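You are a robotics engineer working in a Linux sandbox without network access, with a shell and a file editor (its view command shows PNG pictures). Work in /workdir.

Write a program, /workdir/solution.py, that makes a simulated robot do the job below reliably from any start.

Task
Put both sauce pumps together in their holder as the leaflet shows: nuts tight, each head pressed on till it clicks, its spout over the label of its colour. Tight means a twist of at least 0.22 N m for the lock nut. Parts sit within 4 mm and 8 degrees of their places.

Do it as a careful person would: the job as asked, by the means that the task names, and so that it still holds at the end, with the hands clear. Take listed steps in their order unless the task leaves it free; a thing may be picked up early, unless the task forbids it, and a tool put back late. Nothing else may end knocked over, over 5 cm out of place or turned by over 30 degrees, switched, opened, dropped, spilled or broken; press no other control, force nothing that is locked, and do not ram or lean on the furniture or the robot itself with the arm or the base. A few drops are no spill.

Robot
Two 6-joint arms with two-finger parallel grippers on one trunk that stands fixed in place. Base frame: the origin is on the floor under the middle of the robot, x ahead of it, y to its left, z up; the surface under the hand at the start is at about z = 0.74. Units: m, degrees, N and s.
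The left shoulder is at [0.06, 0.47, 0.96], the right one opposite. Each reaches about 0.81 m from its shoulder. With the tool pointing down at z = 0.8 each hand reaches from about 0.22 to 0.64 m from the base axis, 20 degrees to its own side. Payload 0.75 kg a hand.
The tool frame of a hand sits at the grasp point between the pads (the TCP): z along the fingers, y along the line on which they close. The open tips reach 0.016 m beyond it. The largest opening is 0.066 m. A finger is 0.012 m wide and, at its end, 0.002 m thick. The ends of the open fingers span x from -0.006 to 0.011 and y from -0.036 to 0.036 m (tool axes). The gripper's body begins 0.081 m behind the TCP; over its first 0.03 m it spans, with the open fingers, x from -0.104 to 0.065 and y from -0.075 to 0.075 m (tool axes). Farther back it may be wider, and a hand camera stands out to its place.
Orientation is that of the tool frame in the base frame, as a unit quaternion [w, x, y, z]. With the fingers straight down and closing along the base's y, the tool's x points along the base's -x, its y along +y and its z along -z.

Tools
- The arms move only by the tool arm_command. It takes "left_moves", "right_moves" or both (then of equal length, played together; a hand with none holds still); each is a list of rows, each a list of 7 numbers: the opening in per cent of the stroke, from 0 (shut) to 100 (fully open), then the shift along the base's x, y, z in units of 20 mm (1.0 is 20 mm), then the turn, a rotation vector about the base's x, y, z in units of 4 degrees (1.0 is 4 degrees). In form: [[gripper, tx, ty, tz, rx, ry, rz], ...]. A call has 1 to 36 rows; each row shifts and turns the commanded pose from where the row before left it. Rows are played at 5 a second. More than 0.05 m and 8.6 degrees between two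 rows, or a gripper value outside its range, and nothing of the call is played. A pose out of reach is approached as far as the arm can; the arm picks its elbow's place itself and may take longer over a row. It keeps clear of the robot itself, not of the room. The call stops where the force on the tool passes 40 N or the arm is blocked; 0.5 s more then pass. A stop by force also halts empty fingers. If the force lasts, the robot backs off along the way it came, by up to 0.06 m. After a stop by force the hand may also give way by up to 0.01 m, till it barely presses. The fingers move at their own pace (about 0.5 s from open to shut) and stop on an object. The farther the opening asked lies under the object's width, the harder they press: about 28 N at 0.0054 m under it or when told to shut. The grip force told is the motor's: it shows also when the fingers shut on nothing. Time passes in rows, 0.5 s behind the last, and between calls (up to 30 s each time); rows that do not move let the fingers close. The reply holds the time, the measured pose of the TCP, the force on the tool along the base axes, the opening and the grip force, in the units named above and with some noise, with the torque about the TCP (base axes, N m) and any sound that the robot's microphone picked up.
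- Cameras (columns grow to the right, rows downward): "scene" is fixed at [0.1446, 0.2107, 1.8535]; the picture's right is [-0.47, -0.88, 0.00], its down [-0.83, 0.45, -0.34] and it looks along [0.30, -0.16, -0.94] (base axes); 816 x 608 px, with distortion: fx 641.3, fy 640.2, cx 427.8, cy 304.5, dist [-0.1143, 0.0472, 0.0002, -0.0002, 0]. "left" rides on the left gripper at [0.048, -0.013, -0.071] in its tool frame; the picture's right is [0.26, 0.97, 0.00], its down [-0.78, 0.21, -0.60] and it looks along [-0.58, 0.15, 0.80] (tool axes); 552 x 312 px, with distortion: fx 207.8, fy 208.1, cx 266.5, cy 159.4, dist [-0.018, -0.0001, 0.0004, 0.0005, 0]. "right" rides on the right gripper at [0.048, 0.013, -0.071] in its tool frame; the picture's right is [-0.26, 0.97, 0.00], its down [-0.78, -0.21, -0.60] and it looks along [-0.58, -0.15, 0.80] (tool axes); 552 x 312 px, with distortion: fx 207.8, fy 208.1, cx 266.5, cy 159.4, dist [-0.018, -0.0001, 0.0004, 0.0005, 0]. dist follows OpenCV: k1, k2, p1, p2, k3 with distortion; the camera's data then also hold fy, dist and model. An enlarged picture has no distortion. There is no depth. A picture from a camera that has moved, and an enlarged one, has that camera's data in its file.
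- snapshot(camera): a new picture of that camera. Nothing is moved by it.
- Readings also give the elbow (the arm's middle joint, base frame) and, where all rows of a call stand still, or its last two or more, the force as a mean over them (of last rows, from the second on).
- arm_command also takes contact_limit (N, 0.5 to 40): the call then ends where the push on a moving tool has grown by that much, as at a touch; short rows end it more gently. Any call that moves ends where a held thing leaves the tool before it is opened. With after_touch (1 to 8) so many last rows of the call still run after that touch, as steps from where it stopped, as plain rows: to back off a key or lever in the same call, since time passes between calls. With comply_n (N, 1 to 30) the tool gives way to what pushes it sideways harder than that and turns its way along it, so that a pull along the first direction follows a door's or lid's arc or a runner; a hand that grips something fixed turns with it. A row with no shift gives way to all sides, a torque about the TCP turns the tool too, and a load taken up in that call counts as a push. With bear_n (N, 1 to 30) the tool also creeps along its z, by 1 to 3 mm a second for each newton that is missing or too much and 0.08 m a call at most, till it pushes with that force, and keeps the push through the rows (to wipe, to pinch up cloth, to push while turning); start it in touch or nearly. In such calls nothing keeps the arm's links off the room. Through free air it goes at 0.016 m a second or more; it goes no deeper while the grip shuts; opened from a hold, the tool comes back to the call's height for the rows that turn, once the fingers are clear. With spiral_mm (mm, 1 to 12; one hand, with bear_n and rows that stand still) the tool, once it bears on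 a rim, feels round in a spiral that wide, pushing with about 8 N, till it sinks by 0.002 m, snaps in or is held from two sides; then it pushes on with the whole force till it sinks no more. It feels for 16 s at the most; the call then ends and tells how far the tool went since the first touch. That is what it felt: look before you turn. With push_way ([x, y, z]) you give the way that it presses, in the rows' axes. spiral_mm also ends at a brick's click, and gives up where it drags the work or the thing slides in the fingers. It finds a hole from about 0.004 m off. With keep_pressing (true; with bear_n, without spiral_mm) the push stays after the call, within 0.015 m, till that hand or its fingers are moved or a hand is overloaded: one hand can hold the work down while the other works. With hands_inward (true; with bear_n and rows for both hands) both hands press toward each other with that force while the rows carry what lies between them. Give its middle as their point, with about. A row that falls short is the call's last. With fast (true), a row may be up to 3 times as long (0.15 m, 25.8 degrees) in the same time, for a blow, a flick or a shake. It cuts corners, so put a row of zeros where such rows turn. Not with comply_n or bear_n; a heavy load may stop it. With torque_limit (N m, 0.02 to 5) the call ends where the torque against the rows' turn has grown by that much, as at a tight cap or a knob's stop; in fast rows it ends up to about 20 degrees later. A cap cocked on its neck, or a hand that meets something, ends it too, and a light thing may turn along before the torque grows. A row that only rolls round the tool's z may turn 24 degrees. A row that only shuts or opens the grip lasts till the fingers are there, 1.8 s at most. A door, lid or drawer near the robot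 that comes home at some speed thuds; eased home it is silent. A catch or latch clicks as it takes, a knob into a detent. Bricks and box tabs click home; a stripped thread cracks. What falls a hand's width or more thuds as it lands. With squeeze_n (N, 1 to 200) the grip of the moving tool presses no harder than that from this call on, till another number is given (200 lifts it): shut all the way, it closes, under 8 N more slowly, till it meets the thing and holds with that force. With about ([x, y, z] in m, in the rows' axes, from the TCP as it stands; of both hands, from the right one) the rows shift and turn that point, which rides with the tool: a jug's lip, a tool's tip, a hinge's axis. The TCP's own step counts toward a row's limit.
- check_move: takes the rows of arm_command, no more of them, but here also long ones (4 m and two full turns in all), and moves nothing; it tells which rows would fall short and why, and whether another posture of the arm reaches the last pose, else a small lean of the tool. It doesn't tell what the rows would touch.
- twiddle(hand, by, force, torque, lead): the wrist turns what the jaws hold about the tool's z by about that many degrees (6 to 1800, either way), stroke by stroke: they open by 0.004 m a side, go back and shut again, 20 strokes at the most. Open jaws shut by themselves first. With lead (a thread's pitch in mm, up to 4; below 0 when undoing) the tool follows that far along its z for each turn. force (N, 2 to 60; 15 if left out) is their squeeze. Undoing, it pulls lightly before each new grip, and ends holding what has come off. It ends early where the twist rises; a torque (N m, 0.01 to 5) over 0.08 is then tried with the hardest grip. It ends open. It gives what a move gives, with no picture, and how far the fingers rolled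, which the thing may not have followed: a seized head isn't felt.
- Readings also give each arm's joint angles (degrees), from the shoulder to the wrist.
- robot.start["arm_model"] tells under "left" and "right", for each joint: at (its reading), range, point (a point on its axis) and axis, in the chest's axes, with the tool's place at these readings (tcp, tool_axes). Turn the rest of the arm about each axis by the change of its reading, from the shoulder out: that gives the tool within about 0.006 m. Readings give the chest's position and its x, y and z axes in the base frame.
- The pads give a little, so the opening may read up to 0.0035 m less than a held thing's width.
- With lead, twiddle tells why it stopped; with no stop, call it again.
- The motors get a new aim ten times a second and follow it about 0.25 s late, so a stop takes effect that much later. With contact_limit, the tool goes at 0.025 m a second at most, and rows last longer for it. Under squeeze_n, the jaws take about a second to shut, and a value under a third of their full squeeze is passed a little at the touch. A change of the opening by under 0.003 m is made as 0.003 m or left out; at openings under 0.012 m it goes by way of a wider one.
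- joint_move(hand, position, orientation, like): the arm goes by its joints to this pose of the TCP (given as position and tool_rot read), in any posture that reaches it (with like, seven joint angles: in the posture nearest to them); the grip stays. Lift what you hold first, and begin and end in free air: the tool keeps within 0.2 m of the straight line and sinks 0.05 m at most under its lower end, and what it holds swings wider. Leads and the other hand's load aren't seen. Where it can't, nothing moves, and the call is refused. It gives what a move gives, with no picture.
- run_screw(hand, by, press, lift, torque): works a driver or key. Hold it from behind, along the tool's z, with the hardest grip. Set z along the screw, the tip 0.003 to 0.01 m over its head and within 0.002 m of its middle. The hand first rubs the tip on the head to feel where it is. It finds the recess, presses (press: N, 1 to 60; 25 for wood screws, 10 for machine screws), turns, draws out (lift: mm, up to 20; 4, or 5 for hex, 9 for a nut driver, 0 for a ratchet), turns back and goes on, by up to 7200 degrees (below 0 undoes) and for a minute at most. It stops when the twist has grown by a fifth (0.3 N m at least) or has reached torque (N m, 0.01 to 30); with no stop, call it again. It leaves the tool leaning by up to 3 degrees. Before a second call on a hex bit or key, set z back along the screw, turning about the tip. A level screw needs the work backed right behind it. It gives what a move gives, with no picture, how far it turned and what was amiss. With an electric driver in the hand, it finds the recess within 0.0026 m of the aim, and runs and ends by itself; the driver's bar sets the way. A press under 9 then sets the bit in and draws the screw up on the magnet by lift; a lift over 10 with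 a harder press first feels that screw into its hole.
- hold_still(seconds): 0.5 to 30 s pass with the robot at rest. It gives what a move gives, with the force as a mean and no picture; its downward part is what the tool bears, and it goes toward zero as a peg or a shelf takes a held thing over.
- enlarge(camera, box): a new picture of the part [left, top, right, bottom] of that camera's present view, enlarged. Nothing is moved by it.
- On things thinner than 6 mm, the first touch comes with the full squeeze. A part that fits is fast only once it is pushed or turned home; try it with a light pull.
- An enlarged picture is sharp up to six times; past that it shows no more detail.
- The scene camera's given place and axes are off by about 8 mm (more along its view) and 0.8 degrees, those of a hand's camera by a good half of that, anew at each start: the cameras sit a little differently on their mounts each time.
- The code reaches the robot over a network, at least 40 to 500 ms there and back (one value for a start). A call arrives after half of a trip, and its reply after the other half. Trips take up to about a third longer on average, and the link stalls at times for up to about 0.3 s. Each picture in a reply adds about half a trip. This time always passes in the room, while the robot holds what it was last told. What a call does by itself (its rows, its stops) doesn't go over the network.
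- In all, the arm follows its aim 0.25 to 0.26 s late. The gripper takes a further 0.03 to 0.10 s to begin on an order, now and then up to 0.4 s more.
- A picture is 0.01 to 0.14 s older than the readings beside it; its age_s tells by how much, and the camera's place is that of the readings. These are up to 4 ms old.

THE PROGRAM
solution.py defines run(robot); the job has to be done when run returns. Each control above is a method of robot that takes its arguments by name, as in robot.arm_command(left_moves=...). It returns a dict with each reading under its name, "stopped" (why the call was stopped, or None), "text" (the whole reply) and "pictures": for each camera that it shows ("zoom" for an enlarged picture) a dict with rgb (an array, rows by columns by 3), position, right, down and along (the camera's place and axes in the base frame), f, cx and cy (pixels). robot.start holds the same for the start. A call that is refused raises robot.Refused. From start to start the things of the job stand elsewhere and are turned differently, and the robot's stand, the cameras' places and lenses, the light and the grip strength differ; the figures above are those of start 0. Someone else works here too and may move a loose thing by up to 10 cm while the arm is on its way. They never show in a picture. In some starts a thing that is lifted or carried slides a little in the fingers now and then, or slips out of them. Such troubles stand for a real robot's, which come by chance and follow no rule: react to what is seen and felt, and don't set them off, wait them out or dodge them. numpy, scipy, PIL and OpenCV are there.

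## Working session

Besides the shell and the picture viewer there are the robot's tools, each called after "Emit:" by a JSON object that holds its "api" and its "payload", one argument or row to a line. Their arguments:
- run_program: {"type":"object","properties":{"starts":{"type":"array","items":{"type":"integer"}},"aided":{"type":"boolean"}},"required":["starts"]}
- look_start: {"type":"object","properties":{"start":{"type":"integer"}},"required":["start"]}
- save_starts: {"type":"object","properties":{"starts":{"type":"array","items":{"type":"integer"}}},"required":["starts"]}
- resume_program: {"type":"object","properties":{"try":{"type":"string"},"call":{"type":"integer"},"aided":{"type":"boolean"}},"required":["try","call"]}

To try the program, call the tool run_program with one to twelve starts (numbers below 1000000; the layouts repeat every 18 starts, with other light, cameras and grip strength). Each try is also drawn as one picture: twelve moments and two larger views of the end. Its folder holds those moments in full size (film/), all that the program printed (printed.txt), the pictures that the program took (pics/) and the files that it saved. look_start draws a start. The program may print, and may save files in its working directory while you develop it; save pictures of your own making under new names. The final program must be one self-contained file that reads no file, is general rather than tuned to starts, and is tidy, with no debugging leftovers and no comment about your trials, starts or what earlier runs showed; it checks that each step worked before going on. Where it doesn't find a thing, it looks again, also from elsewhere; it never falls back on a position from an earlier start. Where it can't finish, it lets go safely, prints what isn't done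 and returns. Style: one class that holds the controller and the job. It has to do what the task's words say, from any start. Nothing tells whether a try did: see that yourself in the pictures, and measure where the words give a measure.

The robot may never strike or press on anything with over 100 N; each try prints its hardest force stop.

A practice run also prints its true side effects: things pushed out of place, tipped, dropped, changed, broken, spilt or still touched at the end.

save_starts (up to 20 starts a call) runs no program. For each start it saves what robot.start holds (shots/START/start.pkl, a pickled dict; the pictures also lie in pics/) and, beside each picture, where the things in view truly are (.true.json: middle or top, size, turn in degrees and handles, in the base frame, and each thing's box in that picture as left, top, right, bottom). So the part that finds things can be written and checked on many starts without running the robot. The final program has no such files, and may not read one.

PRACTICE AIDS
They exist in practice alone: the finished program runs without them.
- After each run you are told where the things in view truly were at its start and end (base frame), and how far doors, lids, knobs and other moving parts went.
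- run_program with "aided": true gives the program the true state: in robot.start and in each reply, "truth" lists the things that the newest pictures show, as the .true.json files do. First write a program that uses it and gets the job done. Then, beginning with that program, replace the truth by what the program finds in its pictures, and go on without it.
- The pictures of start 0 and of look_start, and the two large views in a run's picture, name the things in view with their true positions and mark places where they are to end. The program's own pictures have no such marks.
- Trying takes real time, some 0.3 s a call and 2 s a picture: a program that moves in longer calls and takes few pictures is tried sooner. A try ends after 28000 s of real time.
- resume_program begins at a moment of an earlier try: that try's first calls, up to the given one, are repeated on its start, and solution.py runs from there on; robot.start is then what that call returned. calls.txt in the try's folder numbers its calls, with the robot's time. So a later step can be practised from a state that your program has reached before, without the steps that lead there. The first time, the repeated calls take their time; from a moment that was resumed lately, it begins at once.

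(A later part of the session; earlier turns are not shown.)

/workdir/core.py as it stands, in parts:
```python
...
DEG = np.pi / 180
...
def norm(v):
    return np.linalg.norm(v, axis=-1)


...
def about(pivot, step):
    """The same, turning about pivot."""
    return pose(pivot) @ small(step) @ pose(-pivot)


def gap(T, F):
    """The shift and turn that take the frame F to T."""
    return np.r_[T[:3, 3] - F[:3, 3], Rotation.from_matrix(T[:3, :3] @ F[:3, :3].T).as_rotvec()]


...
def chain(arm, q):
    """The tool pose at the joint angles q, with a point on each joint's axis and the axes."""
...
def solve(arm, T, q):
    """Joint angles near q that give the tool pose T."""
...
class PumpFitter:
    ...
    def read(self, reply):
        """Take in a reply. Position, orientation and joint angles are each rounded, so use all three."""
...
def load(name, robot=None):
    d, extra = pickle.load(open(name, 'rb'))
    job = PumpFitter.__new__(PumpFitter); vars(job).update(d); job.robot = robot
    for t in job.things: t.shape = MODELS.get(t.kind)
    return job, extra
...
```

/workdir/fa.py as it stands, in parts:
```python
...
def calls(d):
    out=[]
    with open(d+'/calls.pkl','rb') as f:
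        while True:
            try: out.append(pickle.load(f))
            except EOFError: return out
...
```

View /workdir/v/a.png

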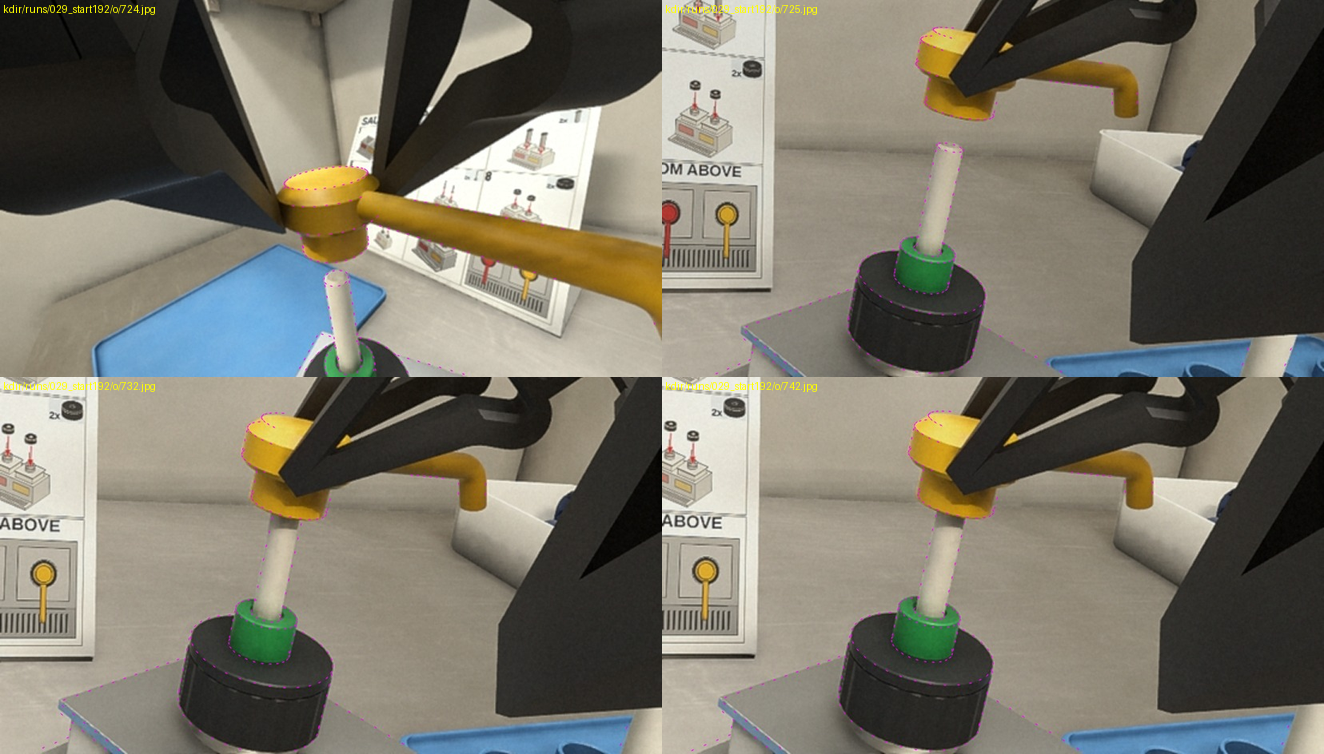

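```bash
cd /workdir; for s in 181 191 195 196; do echo == $s; awk '/mark head_/{c++} c>=2' runs/029_start$s/log.txt | grep -E "shove|TROUBLE|spout|turn head|mark|push|STOP" | sed 's/stopped in row.*blocked.*/blocked/' | cut -c1-150 | awk '/^STOP/{printf "B "; next} {print}'; done | head -150
```

```text
== 181
== mark head_red call 871 t 2068 04:37:56 cpu 76 rss 265
push back [ 94.6  -35.32   0.39] left -18.07176529571162
   shove 5.5 [ 26.8  -18.61  -1.68] [1.4, -2.9, -2.4] 0.066
   shove 7.0 [ 28.06 -17.64  -2.49] [0.1, -0.4, -2.4] 0.066
   shove 8.5 [ 25.81 -17.2   -3.89] [0.3, -1.0, -2.4] 0.066
   shove 10.0 [ 24.21 -17.49  -4.7 ] [0.0, -1.9, -2.3] 0.066
   shove 11.5 [ 20.42 -16.65  -7.14] [0.5, -2.1, -2.0] 0.066
   shove 13.0 [ 20.05 -15.38  -8.36] [0.5, -0.9, -0.5] 0.066
   shove 14.5 [ 16.55 -15.95  -9.76] [-0.4, -1.6, -1.8] 0.066
   shove 16.0 [ 18.64 -12.27 -10.92] [0.4, -0.7, -2.1] 0.066
   shove 16.0 [  5.18 -19.49 -13.73] [1.1, -0.1, -2.0] 0.066
   shove 16.0 [ 55.36  18.64 -15.43] [-0.9, 0.6, -0.3] 0.066
   shove 16.0 [-24.44 -64.26  -7.06] [1.2, -1.3, -0.6] 0.066
   shove 16.0 [ 72.17  18.11 -10.72] [-0.9, 2.2, 1.6] 0.066
   shove 16.0 [-41.26 -75.56  -9.91] [-1.4, -0.5, -0.3] 0.066
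   shove 16.0 [ 80.33  20.45 -10.53] [-0.3, 2.0, 0.7] 0.066
   shove 16.0 [-17.09 -63.37  -3.33] [-20.2, 6.9, 1.2] 0.0658
   shove 16.0 [81.18 17.83 -3.7 ] [-0.4, 0.7, -0.7] 0.066
   shove 16.0 [-17.28 -62.19  -3.42] [-18.4, 5.3, 1.8] 0.0658
   shove 16.0 [78.73 20.15 -5.15] [0.7, 0.0, -1.0] 0.066
   shove 16.0 [-17.77 -63.34  -3.33] [-19.3, 5.6, 0.4] 0.0658
   shove 16.0 [79.86 16.94 -2.81] [0.0, -0.1, -2.9] 0.066
   shove 16.0 [-18.84 -66.78  -2.65] [-18.1, 5.3, -1.6] 0.0658
   shove 16.0 [81.6  21.8  -6.35] [1.0, -0.1, -0.3] 0.066
   shove 16.0 [-17.9  -64.89  -3.54] [-17.6, 5.7, 0.4] 0.0658
   shove 16.0 [80.28 19.49 -5.32] [0.1, -0.9, -0.6] 0.066
   shove 16.0 [-18.44 -65.59  -3.55] [-18.5, 5.8, 0.9] 0.0658
   shove 16.0 [80.49 19.66 -5.49] [-0.8, -0.7, -1.8] 0.066
   shove 16.0 [-18.84 -65.4   -3.05] [-19.8, 6.9, 1.3] 0.0658
   shove 16.0 [80.69 19.07 -5.2 ] [-0.2, 0.9, -1.0] 0.066
   shove 16.0 [-18.67 -65.17  -3.34] [-18.2, 7.0, 1.1] 0.0658
   shove 16.0 [81.55 21.26 -6.62] [-0.9, 0.5, -0.6] 0.066
   shove 16.0 [-18.32 -64.59  -4.02] [-19.8, 6.8, 0.4] 0.0658
   shove 16.0 [82.71 20.6  -5.34] [0.0, 0.2, -0.3] 0.066
   shove 16.0 [-17.95 -62.86  -4.02] [-19.6, 5.0, 1.3] 0.0658
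   shove 16.0 [80.97 21.92 -6.77] [-0.3, 1.4, -0.4] 0.066
   shove 16.0 [-18.97 -65.2   -3.68] [-18.7, 6.7, 0.9] 0.0658
   shove 16.0 [83.12 20.23 -4.86] [-0.3, 1.1, -0.8] 0.066
   shove 16.0 [-19.07 -65.63  -3.72] [-17.9, 5.2, 0.8] 0.0658
   shove 16.0 [80.82 20.06 -5.97] [-0.9, 1.9, -1.5] 0.066
   shove 16.0 [-18.4  -63.72  -4.27] [-17.6, 6.0, 1.5] 0.0658
   shove 16.0 [80.61 19.32 -5.19] [0.5, 0.5, -0.2] 0.066
   shove 16.0 [-19.25 -65.1   -3.53] [-19.3, 5.6, 0.8] 0.0658
   shove 16.0 [ 72.32  19.68 -13.14] [-0.4, 2.1, 0.8] 0.066
   shove 16.0 [-39.31 -81.84  -7.03] [-7.5, 2.4, 0.6] 0.0656
   shove 16.0 [ 84.18  24.93 -11.39] [-0.3, 1.3, 0.2] 0.066
   shove 16.0 [-42.2  -89.58  -4.3 ] [-10.0, 5.6, 1.0] 0.0653
pushed [95.49 92.76 -0.  ] [-70.51 -14.08  -0.06   0.04  -0.02 -13.32]
push back [ 46.33 -26.87   0.02] left 11.781702069088459
   shove 5.5 [10.54 -0.84  2.08] [-16.6, 12.1, 1.7] 0.066
   shove 7.0 [ 9.61 -2.1   2.53] [-19.4, 11.1, 1.7] 0.066
   shove 8.5 [ 9.32 -2.49  2.72] [-20.6, 12.3, 1.0] 0.066
   shove 8.5 [ -5.91 -10.59   0.05] [-16.0, 9.7, 1.2] 0.066
   shove 8.5 [28.97 24.95 -7.33] [-7.6, 5.4, 2.4] 0.0658
   shove 8.5 [-20.29 -24.47   0.12] [-13.3, 4.9, 2.4] 0.066
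   shove 8.5 [40.69 38.5  -8.64] [-0.5, 0.5, 0.8] 0.066
   shove 8.5 [ -8.53 -22.17   5.04] [-19.9, 8.8, 2.2] 0.066
   shove 8.5 [37.14 34.12 -4.94] [-6.2, 6.2, 1.4] 0.0658
   shove 8.5 [-17.68 -24.08   0.74] [-16.5, 6.9, 1.5] 0.066
pushed [52.93  2.86 -0.  ] [-25.75 -29.51  -0.17   0.49   0.25 -10.39]
push back [ 8.18 -4.2  -0.06] left 3.5576379817708608
pushed [-0.31 -0.87  0.  ] [-27.86 -31.43  -0.24   0.48   0.28 -10.27]
  spout error -5.5 
  turn head right 25.0 4.363715690376921 -1.1422111725873432
  spout error 5.5 
  turn head right 25.0 -5.511905306740424 -0.04258557940858896
  spout error 0.2 
  spout error -0.9 
== mark end call 1007 t 2401 04:50:26 cpu 88 rss 265
== 191
== mark head_yellow call 823 t 1842 04:23:20 cpu 71 rss 266
push back [116.48   2.7   -0.23] right -20.291523757308443
   shove 5.5 [11.88 -4.28 -0.74] [-12.0, -2.2, -0.5] 0.0659
   shove 7.0 [11.23 -1.83 -0.94] [-14.5, -2.7, 0.7] 0.0659
   shove 8.5 [11.13 -2.33 -1.76] [-18.4, -3.4, 0.5] 0.0659
B    shove 10.0 [11.05 -2.99 -3.98] [-0.4, -0.8, 0.6] 0.0659
B    shove 11.5 [10.84 -2.18 -4.06] [-0.1, -1.5, -0.4] 0.0659
B    shove 13.0 [10.34 -3.81 -5.65] [-0.5, -0.4, 1.2] 0.0659
B    shove 14.5 [10.11 -0.61 -3.05] [-0.5, 0.1, -0.6] 0.0659
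B    shove 14.5 [ -2.9   -2.61 -11.2 ] [-0.4, 0.5, -0.7] 0.0659
B    shove 14.5 [ -0.01   2.23 -10.56] [-0.2, 0.6, 0.5] 0.0659
B    shove 14.5 [  3.21 -10.91 -18.72] [0.3, 0.0, 0.3] 0.0659
B    shove 14.5 [ 7.87  4.58 -3.78] [-0.2, -2.5, 0.2] 0.0659
   shove 14.5 [  8.85 -22.66 -17.21] [-21.0, -3.3, 0.9] 0.0656
B    shove 16.0 [  8.58 -19.76 -15.53] [-1.5, 1.3, -1.2] 0.0659
B    shove 16.0 [7.91 9.58 2.02] [-0.7, -0.7, 1.0] 0.0659
   shove 16.0 [ 11.37 -34.01 -22.64] [-10.9, -1.0, -0.8] 0.0656
B    shove 16.0 [ 7.04  1.6  -1.24] [-1.9, -2.0, 0.8] 0.0659
B    shove 16.0 [ -1.5  -10.74 -15.3 ] [-0.5, -1.3, -0.4] 0.0659
B    shove 16.0 [ 2.72 10.76 -5.13] [-0.5, -3.1, 0.4] 0.0659
   shove 16.0 [ 15.3  -37.   -32.88] [-17.1, -5.0, 6.4] 0.0656
B    shove 16.0 [ 15.3  -29.28 -28.71] [0.7, -0.5, 0.7] 0.0659
B    shove 16.0 [13.83 -1.55 -7.15] [0.0, -4.0, 0.0] 0.0659
B    shove 17.5 [ 11.41  -9.78 -13.99] [-0.2, -1.4, 0.7] 0.0659
B    shove 17.5 [11.89  1.27 -3.23] [-0.8, -3.6, 0.3] 0.0659
B    shove 17.5 [  2.91  -5.77 -11.14] [-0.8, -2.9, 0.2] 0.0659
B    shove 17.5 [  7.44  -1.75 -10.47] [0.4, -0.9, 0.2] 0.0659
B    shove 19.0 [  6.67  -2.36 -11.16] [-0.5, -2.4, 1.2] 0.0659
B    shove 20.5 [ 6.62 -2.37 -8.66] [-1.0, -0.4, 0.7] 0.0659
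B    shove 22.0 [ 6.83 -0.67 -6.68] [-0.6, -2.1, 0.2] 0.0659
B    shove 23.5 [  5.71  -4.07 -10.97] [-1.0, -3.4, 0.2] 0.0659
B    shove 23.5 [ 6.32  2.76 -6.55] [-0.7, -2.1, 1.6] 0.0659
B    shove 23.5 [ -7.27 -10.46 -18.35] [0.0, 0.3, -0.1] 0.0659
B    shove 23.5 [ 5.93  6.72 -8.81] [0.9, 2.5, -1.1] 0.0659
   shove 23.5 [-15.54 -28.37 -43.95] [-3.3, -1.2, -0.6] 0.0656
pushed [118.37  31.18   0.  ] [-12.62 -18.95  -0.13  -0.11  -0.05   2.92]
  spout error 4.0 
  turn head left 25.0 1.9993889042734632 6.038270199928087
  spout error 5.6 
  turn head left 25.0 1.814233872395886 7.3735754188034
  spout error 0.3 
  spout error 3.1 
  turn head right 40.0 0.6331306602486392 3.78057183778821
  spout error -4.4 
  turn head right 35.0 10.487703096071883 6.122063338186118
  spout error -1.0 
== mark end call 921 t 2044 04:33:14 cpu 76 rss 266
== 195
== mark head_red call 750 t 1837 04:24:44 cpu 64 rss 269
push back [64.59 -8.91  0.16] left -11.034350149161074
   shove 5.5 [11.7   8.26 -4.7 ] [-15.3, 4.6, 1.7] 0.0658
   shove 7.0 [10.88  4.66 -1.66] [-15.6, 5.2, 2.1] 0.0659
   shove 8.5 [10.58  4.35 -0.77] [-21.0, 4.9, 2.3] 0.0659
   shove 10.0 [ 9.95  4.18 -1.46] [-22.2, 2.3, 0.8] 0.0659
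   shove 10.0 [-13.59  -9.76  -3.76] [-15.9, 1.6, 0.5] 0.0659
   shove 10.0 [ 16.81  33.46 -14.79] [-7.7, 1.8, 1.8] 0.0656
   shove 10.0 [ 7.08 -7.76  3.02] [-18.6, 1.7, 0.7] 0.0659
   shove 10.0 [14.77 25.95 -8.87] [-12.9, 1.8, 0.3] 0.0656
   shove 10.0 [ 6.92 -7.32  3.07] [-19.2, 1.0, 0.0] 0.0659
   shove 10.0 [14.42 24.67 -8.23] [-11.5, 3.3, 0.2] 0.0656
   shove 10.0 [ 7.06 -5.91  2.31] [-18.6, 0.5, -0.1] 0.0659
   shove 10.0 [13.42 20.76 -5.78] [-14.6, 2.5, -0.9] 0.0656
   shove 10.0 [ 6.76 -6.7   1.96] [-19.0, 2.5, 0.7] 0.0659
   shove 10.0 [14.05 23.83 -7.06] [-11.8, 2.4, -0.5] 0.0656
   shove 10.0 [ 6.43 -8.81  3.77] [-18.9, 1.4, 0.2] 0.0659
   shove 10.0 [14.42 25.42 -7.46] [-9.4, 2.5, -1.0] 0.0657
   shove 10.0 [  6.04 -10.61   4.99] [-16.8, -0.5, -0.8] 0.0659
   shove 10.0 [15.05 27.34 -8.3 ] [-6.9, 1.5, -0.2] 0.0657
   shove 10.0 [ 6.09 -8.1   3.51] [-18.7, 1.0, 0.4] 0.0659
   shove 10.0 [14.17 25.52 -7.96] [-9.4, 1.9, -0.5] 0.0656
   shove 10.0 [ 6.09 -7.9   2.76] [-18.5, 2.5, 0.3] 0.0659
   shove 10.0 [13.68 22.84 -6.4 ] [-9.8, 1.1, -0.3] 0.0657
   shove 10.0 [ 6.17 -6.83  2.22] [-20.4, 2.1, 0.4] 0.0659
   shove 10.0 [13.12 21.01 -5.57] [-10.9, 1.7, -0.5] 0.0656
   shove 10.0 [ 5.88 -9.29  4.03] [-19.5, 2.7, 1.0] 0.0659
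   shove 10.0 [14.32 25.96 -7.44] [-7.7, 2.8, -0.7] 0.0657
   shove 10.0 [  5.79 -10.39   3.86] [-17.4, 0.7, -0.3] 0.0659
   shove 10.0 [14.39 26.96 -7.95] [-6.4, 1.0, -0.1] 0.0657
   shove 10.0 [ 5.88 -8.35  2.37] [-17.9, 1.2, -0.3] 0.0659
```

```bash
cd /workdir; for s in 181 182 184 186 187 189 190 191 192 195 196 180; do echo == $s; grep -E "^drag|shove|STOP" runs/029_start$s/log.txt | awk '/^dragged/{print; c++; if(c>=2) exit; next} /^drag/{on=1} on&&!/STOP/{print}' | cut -c1-140 | awk '/shove/{n++; f=$2; next} /^dragged/{print "   shoves",n,"last force",f; n=0; print; exit} {print}'; done
```

```text
== 181
drag [-120.   -8.    0.] right [-41.69  54.    91.63] least 0.012 0.8584042320858032
   shoves 19 last force 8.5
dragged [-115.     -9.35    0.  ] [-113.32  -11.43    0.04] [-113.14  -11.11    0.09    0.      0.     -2.8 ]
== 182
== 184
drag [-48.  -8.   0.] left [-81.69 -54.    91.63] least 0.012 -0.6836613324562062
   shoves 8 last force 8.5
dragged [-44.95  -6.9   -0.  ] [-40.85  -6.14   0.07] [-40.63  -6.4    0.08   0.     0.    -0.02]
== 186
== 187
== 189
== 190
== 191
drag [-120.  -24.    0.] left [ -0.   -26.69  91.63] least 0.012 1.4420538006214534
   shoves 20 last force 10.0
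dragged [-118.11  -22.52    0.  ] [-115.8   -20.76    0.04] [-115.79  -20.81    0.01   -0.     -0.     -0.6 ]
== 192
drag [-80. -16.   0.] left [-114.5    26.69   91.63] least 0.012 -1.8537580647698129
   shoves 12 last force 10.0
dragged [-78.6  -16.46   0.  ] [-79.56 -12.93   0.04] [-79.41 -13.08   0.01  -0.     0.     1.7 ]
== 195
drag [-72. -24.   0.] right [-41.69  54.    91.63] least 0.012 0.5220044904282117
   shoves 13 last force 8.5
dragged [-70.91 -22.72   0.  ] [-69.83 -24.34   0.05] [-69.77 -24.1    0.1    0.     0.    -1.7 ]
== 196
== 180
```

```bash
cd /workdir; sed -n 1,60p fa.py; cat > fh.py <<'E'
import fa, numpy as np, re
np.set_printoptions(precision=1, suppress=True, linewidth=200)
C=fa.calls('runs/029_start191')
acc=np.zeros(6); prev=None
for n,k,kw,r,st in C:
    if 825<=n<=862 and k=='arm_command':
        rows=np.array(kw.get('right_moves') or kw.get('left_moves'))
        m=re.search(r'row (\d+)',r['stopped'] or '')
        upto=int(m.group(1)) if m else len(rows)
        p=np.array(r['right_position'])*1000
        d=rows[:upto,1:].sum(0)*[20,20,20,4,4,4]
        if prev is not None:
            acc=acc+d; acc[:3]-=p-prev
        print(n,st[-2:],len(rows),upto if m else '-', 'lag',acc, '%.0f %.0f'%(np.linalg.norm(acc[:3]),np.linalg.norm(acc[3:])),'moved',p-prev if prev is not None else '', r['right_force'])
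        if m: acc[:]=0
        prev=p
E
python3 fh.py
```

```text
from core import *
import glob
def calls(d):
    out=[]
    with open(d+'/calls.pkl','rb') as f:
        while True:
            try: out.append(pickle.load(f))
            except EOFError: return out
def series(d,name,ck='begin.pkl'):
    job,_=load(d+'/'+ck); arm=getattr(job,name); C=calls(d)
    st=job.reply; w,*xyz=st[name+'_tool_rot']
    cmd=chain(arm,arm.rest)[0]; qc=arm.rest.copy(); R=[]
    for n,k,kw,r,fn in C:
        job.read(r); path=[qc]
        for row in kw.get(name+'_moves') or []:
            row=np.array(row); cmd=about(cmd[:3,3],np.r_[row[1:4]*.02,row[4:]*4*DEG])@cmd; qc=solve(arm,cmd,qc); path.append(qc)
        if r.get('stopped') and name+'_moves' in kw: cmd=chain(arm,arm.q)[0]; qc=arm.q.copy()
        T,p,a=chain(arm,arm.q); J=jacobian(p,a,T[:3,3]); W=np.r_[r[name+'_force'],r[name+'_wrist_torque']]
        R.append(Record(n=n,k=k,mine=name+'_moves' in kw,fn=fn,q=arm.q.copy(),qc=qc.copy(),path=np.array(path),tau=W@J,W=W,J=J,load=loads(arm,arm.q),stop=r.get('stopped'),T=T,kw=kw,width=arm.width))
    return R
if __name__=='__main__':
    import core; core.log_reply=lambda *a:None
    R=series(sys.argv[1],'right')
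    for a,b in list(zip(R,R[1:]))[int(sys.argv[2]):int(sys.argv[3])]:
        print('%3d %-9s'%(b.n,b.fn[-3][:9] if b.k!='hold_still' else 'hold'),'dq',np.round((b.q-a.q)/DEG,2),'lag',np.round((b.qc-b.q)/DEG,2),'tau/kp',np.round(b.tau/STIFFNESS/DEG,2))
826 ['follow', 'play'] 9 - lag [0. 0. 0. 0. 0. 0.] 0 0 moved  [-0.3, 0.3, -0.7]
827 ['bear', 'play'] 7 - lag [ 36.8 -17.    3.5  -0.6  -1.   -1.8] 41 2 moved [-0.2  4.6  0.7] [-12.0, -2.2, -0.5]
828 ['bear', 'play'] 6 - lag [ 49.4 -26.5   1.8  -0.9  -0.8  -4.2] 56 4 moved [ 0.6 -2.5  0.2] [-14.5, -2.7, 0.7]
829 ['bear', 'play'] 6 - lag [ 58.5 -30.4   4.2  -1.   -1.6  -4.5] 66 5 moved [0.1 0.5 0.8] [-18.4, -3.4, 0.5]
830 ['bear', 'play'] 6 5 lag [ 69.1 -39.    2.8  -1.2  -1.9  -5.8] 79 6 moved [0.1 0.7 2.2] [-0.4, -0.8, 0.6]
831 ['bear', 'play'] 9 8 lag [ 81.3 -47.    3.7  -1.2  -1.9  -7.9] 94 8 moved [ 0.2 -0.9  0.1] [-0.1, -1.5, -0.4]
832 ['bear', 'play'] 9 8 lag [ 90.  -53.8   4.6  -1.3  -2.   -8.6] 105 9 moved [0.5 1.6 1.6] [-0.5, -0.4, 1.2]
833 ['bear', 'play'] 9 7 lag [100.8 -64.1   4.8  -1.7  -1.2 -11.2] 120 11 moved [ 0.2 -3.2 -2.6] [-0.5, 0.1, -0.6]
834 ['bear', 'play'] 10 8 lag [ 93.1 -60.    5.1  -0.6  -3.3  -9.2] 111 10 moved [13.   1.9  8.1] [-0.4, 0.5, -0.7]
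835 ['bear', 'play'] 10 8 lag [100.4 -68.3   0.9  -1.   -0.9 -11.7] 121 12 moved [ 8.6 -4.7 -0.7] [-0.2, 0.6, 0.5]
836 ['bear', 'play'] 9 7 lag [ 86.4 -53.4   3.4  -0.   -3.   -5.2] 102 6 moved [ 8.6 13.3  8.1] [0.3, 0.0, 0.3]
837 ['bear', 'play'] 10 8 lag [108.1 -83.3  -1.2  -1.8   2.5 -16.5] 136 17 moved [  6.5 -15.3 -15. ] [-0.2, -2.5, 0.2]
838 ['bear', 'play'] 9 - lag [ 67.  -40.    9.    1.3  -5.    0.1] 79 5 moved [-0.4 27.2 13.4] [-21.0, -3.3, 0.9]
839 ['bear', 'play'] 10 4 lag [ 76.2 -69.2  -8.7   1.5  -1.   -7.1] 103 7 moved [ 0.2 -2.9 -1.7] [-1.5, 1.3, -1.2]
840 ['bear', 'play'] 11 8 lag [ 88.8 -77.9 -10.   -1.7   5.9 -20.8] 119 22 moved [ -0.2 -29.5 -17.6] [-0.7, -0.7, 1.0]
841 ['bear', 'play'] 10 - lag [ 35.2 -19.4   8.    1.6  -7.5   7.5] 41 11 moved [-2.4 43.6 24.6] [-10.9, -1.0, -0.8]
842 ['bear', 'play'] 12 8 lag [ 79.2 -75.7 -11.    1.1   0.7 -11.9] 110 12 moved [  3.3 -35.8 -21.4] [-1.9, -2.0, 0.8]
843 ['bear', 'play'] 10 8 lag [ 88.1 -59.2   9.4  -0.3  -6.   -5.1] 107 8 moved [ 8.9 12.2 14. ] [-0.5, -1.3, -0.4]
844 ['bear', 'play'] 11 8 lag [104.1 -87.9  -6.6  -1.1   3.2 -18.6] 136 19 moved [  6.8 -21.3 -10.2] [-0.5, -3.1, 0.4]
845 ['bear', 'play'] 10 - lag [ 62.6 -44.9  -3.1   1.1  -5.9   3.8] 77 7 moved [ 0.1 48.1 27.6] [-17.1, -5.0, 6.4]
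846 ['bear', 'play'] 11 5 lag [ 87.5 -89.5 -22.9   1.2  -1.1  -7. ] 127 7 moved [-0.2 -7.7 -4.2] [0.7, -0.5, 0.7]
847 ['bear', 'play'] 11 8 lag [102.7 -97.6 -16.1  -1.4   6.  -22.1] 143 23 moved [  0.7 -27.8 -21.5] [0.0, -4.0, 0.0]
848 ['bear', 'play'] 10 7 lag [113.2 -87.    3.5  -0.6  -4.2  -9.7] 143 11 moved [2.7 8.2 6.8] [-0.2, -1.4, 0.7]
849 ['bear', 'play'] 11 7 lag [115.4 -98.4  -0.3  -0.4   1.  -17.3] 152 17 moved [ -0.8 -11.1 -10.7] [-0.8, -3.6, 0.3]
850 ['bear', 'play'] 11 8 lag [103.8 -73.1  12.8   0.8  -5.2  -7.4] 128 9 moved [9.2 6.9 7.9] [-0.8, -2.9, 0.2]
851 ['bear', 'play'] 11 8 lag [ 125.4 -107.8    2.4   -0.1   -0.9  -16. ] 165 16 moved [ 7.  -3.8 -0.7] [0.4, -0.9, 0.2]
852 ['bear', 'play'] 11 7 lag [111.9 -89.8   4.7   0.7  -1.6 -12.6] 144 13 moved [0.8 0.6 0.7] [-0.5, -2.4, 1.2]
853 ['bear', 'play'] 11 7 lag [ 122.2 -104.9    5.6    0.9   -1.1  -15.3] 161 15 moved [ 0.   0.  -2.5] [-1.0, -0.4, 0.7]
854 ['bear', 'play'] 12 7 lag [118.5 -99.3   7.6   1.   -1.7 -14.6] 155 15 moved [-0.2 -1.7 -2. ] [-0.6, -2.1, 0.2]
855 ['bear', 'play'] 12 7 lag [118.  -93.9  10.4   1.2  -3.1 -12.3] 151 13 moved [1.2 3.4 4.3] [-1.0, -3.4, 0.2]
856 ['bear', 'play'] 13 7 lag [ 119.4 -107.8    1.6    0.5    0.2  -17.4] 161 17 moved [-0.8 -6.8 -4.4] [-0.7, -2.1, 1.6]
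857 ['bear', 'play'] 11 8 lag [ 92.9 -62.2  20.4   1.1  -6.4  -3.6] 114 7 moved [14.  13.  11.8] [0.0, 0.3, -0.1]
858 ['bear', 'play'] 13 8 lag [ 137.8 -131.7    4.1   -0.4    1.5  -22.1] 191 22 moved [  9.6 -16.7  -9.6] [0.9, 2.5, -1.1]
859 ['bear', 'play'] 9 - lag [ 12.1 -10.7  -2.3   2.9  -4.5   6.4] 16 8 moved [22.3 35.1 35. ] [-3.3, -1.2, -0.6]
860 ['bear', 'play'] 6 - lag [ 0.8 -1.4  1.6  2.9 -4.5  7.8] 2 9 moved [-1.7  0.3  0.1] [0.1, -0.8, -0.6]
861 ['follow', 'play'] 8 - lag [ 1.1 -2.   1.1  3.  -4.4  7.8] 3 9 moved [-42.1   0.8  -0.3] [1.3, 2.7, -0.9]
```

```bash
cd /workdir; cat > fh.py <<'E'
import fa, numpy as np, re, glob, core
from core import *
core.log_reply=lambda *a:None
np.set_printoptions(precision=1, suppress=True, linewidth=200)
for d in ['runs/029_start%d'%s for s in (181,190,191,192,195,196)]:
  C=fa.calls(d)
  for name in ('left','right'):
    acc=np.zeros(6); prev=None; rec={}
    for n,k,kw,r,st in C:
        p=np.array(r[name+'_position'])*1000
        rows=kw.get(name+'_moves')
        if rows is None:
            if prev is not None: acc[:3]-=p-prev
            prev=p; continue
        rows=np.array(rows)
        m=re.search(r'row (\d+)',r['stopped'] or '')
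        upto=int(m.group(1)) if m else len(rows)
        dd=rows[:upto,1:].sum(0)*[20,20,20,4,4,4]
        if prev is not None:
            acc=acc+dd; acc[:3]-=p-prev
        if 'bear' in st and not m:
            key=[s for s in st if s in('press_on','draw_holder_near','push_holder_back','tighten')]
            if key: rec.setdefault(key[0],[]).append(int(np.linalg.norm(acc[:3])))
        if m: acc[:]=0
        prev=p
    for k,v in rec.items(): print(d[-3:],name,k,v[:30])
E
python3 fh.py
```

```text
181 left tighten [10, 9, 9, 8]
181 left push_holder_back [44, 46, 47, 48, 47, 48, 48, 48, 47, 44, 45, 42, 40, 44, 55, 47, 54, 43, 54, 47, 54, 43, 54, 44, 54, 44, 54, 45, 54, 43]
181 right draw_holder_near [42, 50, 67, 79, 66, 71, 75, 68, 71, 68, 72, 77, 54, 73, 73, 72, 73, 74, 71, 13]
181 right tighten [16, 16]
181 right press_on [11, 9, 15, 24, 32, 38, 20, 10, 7, 12, 17, 19, 16]
190 left tighten [11, 10]
190 right tighten [7, 5]
190 right press_on [3, 12, 24, 32, 40, 45, 9, 4, 10, 20, 27, 31, 4]
191 left draw_holder_near [42, 52, 57, 61, 72, 83, 76, 75, 75, 75, 77, 74, 75, 76, 73, 76, 72, 74, 74, 0]
191 left tighten [5, 5]
191 right tighten [10, 9]
191 right press_on [5, 7, 19, 27, 36, 42, 16, 6, 4, 11, 18, 22, 13]
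191 right push_holder_back [46, 60, 70, 78, 40, 77, 16, 2]
192 left draw_holder_near [36, 45, 53, 56, 54, 55, 55, 52, 53, 61, 50, 55, 10]
192 left tighten [11, 11, 12]
192 right tighten [12]
195 left tighten [11, 10]
195 left push_holder_back [31, 44, 54, 62, 45, 20, 59, 32, 61, 33, 62, 39, 63, 35, 60, 27, 59, 21, 60, 27, 60, 28, 61, 32, 61, 24, 58, 21, 59, 25]
195 right draw_holder_near [31, 40, 53, 53, 52, 58, 49, 48, 56, 48, 48, 55, 66, 10]
195 right tighten [15, 13]
195 right press_on [9, 9, 18, 26, 34, 39, 18, 8, 8, 13, 19, 26, 29, 13]
196 right tighten [11, 12, 11, 8, 6]
196 right press_on [5, 11, 20, 28, 35, 38, 6, 3, 11, 18, 25, 32, 35, 7]
```

```bash
cd /workdir; cat > fh.py <<'E'
import fa, numpy as np, re, glob, core
from core import *
core.log_reply=lambda *a:None
np.set_printoptions(precision=1, suppress=True, linewidth=200)
for s,name,fn in ((181,'right','draw_holder_near'),(191,'left','draw_holder_near'),(191,'right','push_holder_back')):
    d='runs/029_start%d'%s
    job,_=load(d+'/found.pkl'); arm=getattr(job,name); C=fa.calls(d)
    cmd=chain(arm,arm.rest)[0]; qc=arm.rest.copy(); k0=0
    for n,k,kw,r,st in C:
        q0=arm.q.copy(); job.read(r)
        m=re.search(r'row (\d+)',r['stopped'] or '')
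        rows=kw.get(name+'_moves') or []
        for row in rows[:int(m.group(1)) if m else None]:
            row=np.array(row); cmd=about(cmd[:3,3],np.r_[row[1:4]*.02,row[4:]*4*DEG])@cmd; qc=solve(arm,cmd,qc)
        if fn in st and 'bear' in st and k0<12:
            k0+=1; print(s,n,'B' if m else ' ',(qc-arm.q)/DEG,'%.0f'%(1000*norm(gap(cmd,chain(arm,arm.q)[0])[:3])),'moved %.0f'%(1000*norm(gap(chain(arm,q0)[0],chain(arm,arm.q)[0])[:3])),r[name+'_force'])
        if m and rows: cmd=chain(arm,arm.q)[0]; qc=arm.q.copy()
E
python3 fh.py; python3 - <<'E'
import json,numpy as np
for l in range(18):
    for cam in ('scene','left','right'):
        import glob
        fs=glob.glob(f'/workdir/shots/{l}/pics/*{cam}.true.json')
        h=[x for f in fs for x in (lambda j: j if isinstance(j,list) else j.get('things',[]))(json.load(open(f))) if 'holder' in x['name']]
        if h:
            x=h[0]; print(l,x.get('centre'),x.get('yaw')); break
E
```

```text
181 46   [ 3.7 -0.9 -0.7 -0.1  1.3  2.8] 43 moved 6 [18.0, 11.7, -0.5]
181 47   [ 4.2 -0.9 -0.7  0.5  0.8  2.7] 51 moved 1 [15.3, 6.5, 0.3]
181 48   [ 5.7 -0.8 -1.   1.   1.2  3.1] 68 moved 0 [19.4, 4.0, -0.7]
181 49   [ 6.8 -0.6 -1.2  1.1  1.   3. ] 80 moved 5 [16.9, 1.0, 0.3]
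181 50   [ 6.1 -0.6 -1.  -0.3  1.4  3.3] 67 moved 10 [19.6, 6.3, 0.1]
181 51   [ 6.5 -0.9 -0.3 -0.2  1.3  3.5] 72 moved 7 [19.9, 6.1, -0.3]
181 52   [ 6.7 -0.7 -0.8  0.5  1.3  3. ] 75 moved 2 [20.2, 6.1, -0.5]
181 53   [ 6.3 -0.7 -0.6 -0.2  1.6  3.1] 69 moved 10 [18.1, 5.3, -0.8]
181 54   [ 6.5 -0.7 -0.6  0.5  0.4  2.7] 72 moved 4 [14.4, -1.8, 0.1]
181 55   [ 6.5 -0.8 -0.3 -0.6  1.4  3.3] 68 moved 6 [18.9, 6.7, -0.6]
181 56   [ 6.7 -0.8 -0.5  0.1  1.1  2.9] 73 moved 1 [17.1, 3.0, -0.2]
181 57   [ 7.1 -0.4 -0.9  0.6  0.6  2. ] 78 moved 11 [13.9, -4.8, -1.1]
191 47   [ 3.6 -0.1 -0.6  2.1  1.4  1.7] 41 moved 3 [19.4, -6.8, 0.2]
191 48   [ 4.4  0.2 -1.1  2.4  1.4  2. ] 51 moved 4 [15.8, -1.0, -0.4]
191 49   [ 5.  -0.1 -0.4  2.   0.8  2.8] 56 moved 7 [20.5, -5.3, 0.3]
191 50   [ 5.3  0.1 -0.7  2.2  0.7  2.9] 59 moved 1 [16.6, 1.4, -0.4]
191 51   [ 6.3  0.3 -0.9  2.9  1.   3.2] 71 moved 2 [16.0, 5.7, 0.3]
191 52   [ 7.3  0.4 -1.   3.3  1.   3.4] 82 moved 3 [19.5, 3.3, 3.4]
191 53   [ 6.9  0.3 -0.5  2.6  1.   4.2] 75 moved 11 [20.7, 0.4, 2.7]
191 54   [ 6.7  0.4 -0.6  2.8  0.8  4.1] 74 moved 12 [21.7, 0.1, 4.3]
191 55   [ 6.8  0.3 -0.4  2.9  0.8  4.1] 74 moved 10 [20.5, 0.2, 3.1]
191 56   [ 6.9  0.4 -0.6  3.1  1.   4.3] 75 moved 10 [21.6, 2.1, 2.7]
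191 57   [ 7.   0.5 -0.7  3.1  0.8  4. ] 76 moved 2 [21.2, 1.1, 6.1]
191 58   [ 6.8  0.3 -0.1  2.9  0.3  4. ] 73 moved 11 [19.3, 2.3, 4.0]
191 827   [-4.2 -1.8 -0.2 -0.1  0.2 -1.6] 47 moved 5 [-12.0, -2.2, -0.5]
191 828   [-5.7 -1.7 -0.1  0.1  0.3 -1.2] 60 moved 3 [-14.5, -2.7, 0.7]
191 829   [-6.6 -1.8  0.1 -1.   0.1 -1.2] 71 moved 1 [-18.4, -3.4, 0.5]
191 830 B [-7.9 -1.7  0.3 -1.2  0.1 -1. ] 83 moved 2 [-0.4, -0.8, 0.6]
191 831 B [-9.1  0.5 -0.8 -1.5  0.4 -1.1] 94 moved 1 [-0.1, -1.5, -0.4]
191 832 B [-10.1   0.3  -0.4  -1.9   0.2  -1.2] 105 moved 2 [-0.5, -0.4, 1.2]
191 833 B [-11.6   0.3  -0.8  -1.3   0.7  -0.6] 120 moved 4 [-0.5, 0.1, -0.6]
191 834 B [-10.6   0.1   0.   -2.3   0.3  -0. ] 111 moved 15 [-0.4, 0.5, -0.7]
191 835 B [-11.7   0.7  -0.9  -1.2   0.2  -0.2] 121 moved 10 [-0.2, 0.6, 0.5]
191 836 B [-9.6  0.4 -0.4 -2.3 -0.4 -1.2] 102 moved 18 [0.3, 0.0, 0.3]
191 837 B [-13.    0.7  -0.8  -0.3   0.5   0.7] 136 moved 22 [-0.2, -2.5, 0.2]
191 838   [-7.1 -0.1 -0.6 -1.4  0.5 -1.4] 79 moved 30 [-21.0, -3.3, 0.9]
0 [0.422, 0.013, 0.787] 85.0
1 [0.525, 0.066, 0.787] 73.0
2 [0.395, -0.002, 0.787] -6.0
3 [0.444, 0.054, 0.787] 24.0
4 [0.466, 0.058, 0.787] -21.0
5 [0.452, 0.016, 0.787] -90.0
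6 [0.401, -0.01, 0.787] -167.0
7 [0.389, -0.001, 0.787] -165.0
8 [0.453, 0.017, 0.787] 107.0
9 [0.391, 0.008, 0.787] -101.0
10 [0.476, 0.02, 0.787] 97.0
11 [0.502, 0.069, 0.787] -88.0
12 [0.483, 0.066, 0.787] 24.0
13 [0.472, -0.049, 0.787] 84.0
14 [0.438, 0.016, 0.787] 92.0
15 [0.496, 0.062, 0.787] 84.0
16 [0.38, 0.01, 0.787] -26.0
17 [0.48, 0.096, 0.787] 6.0
```

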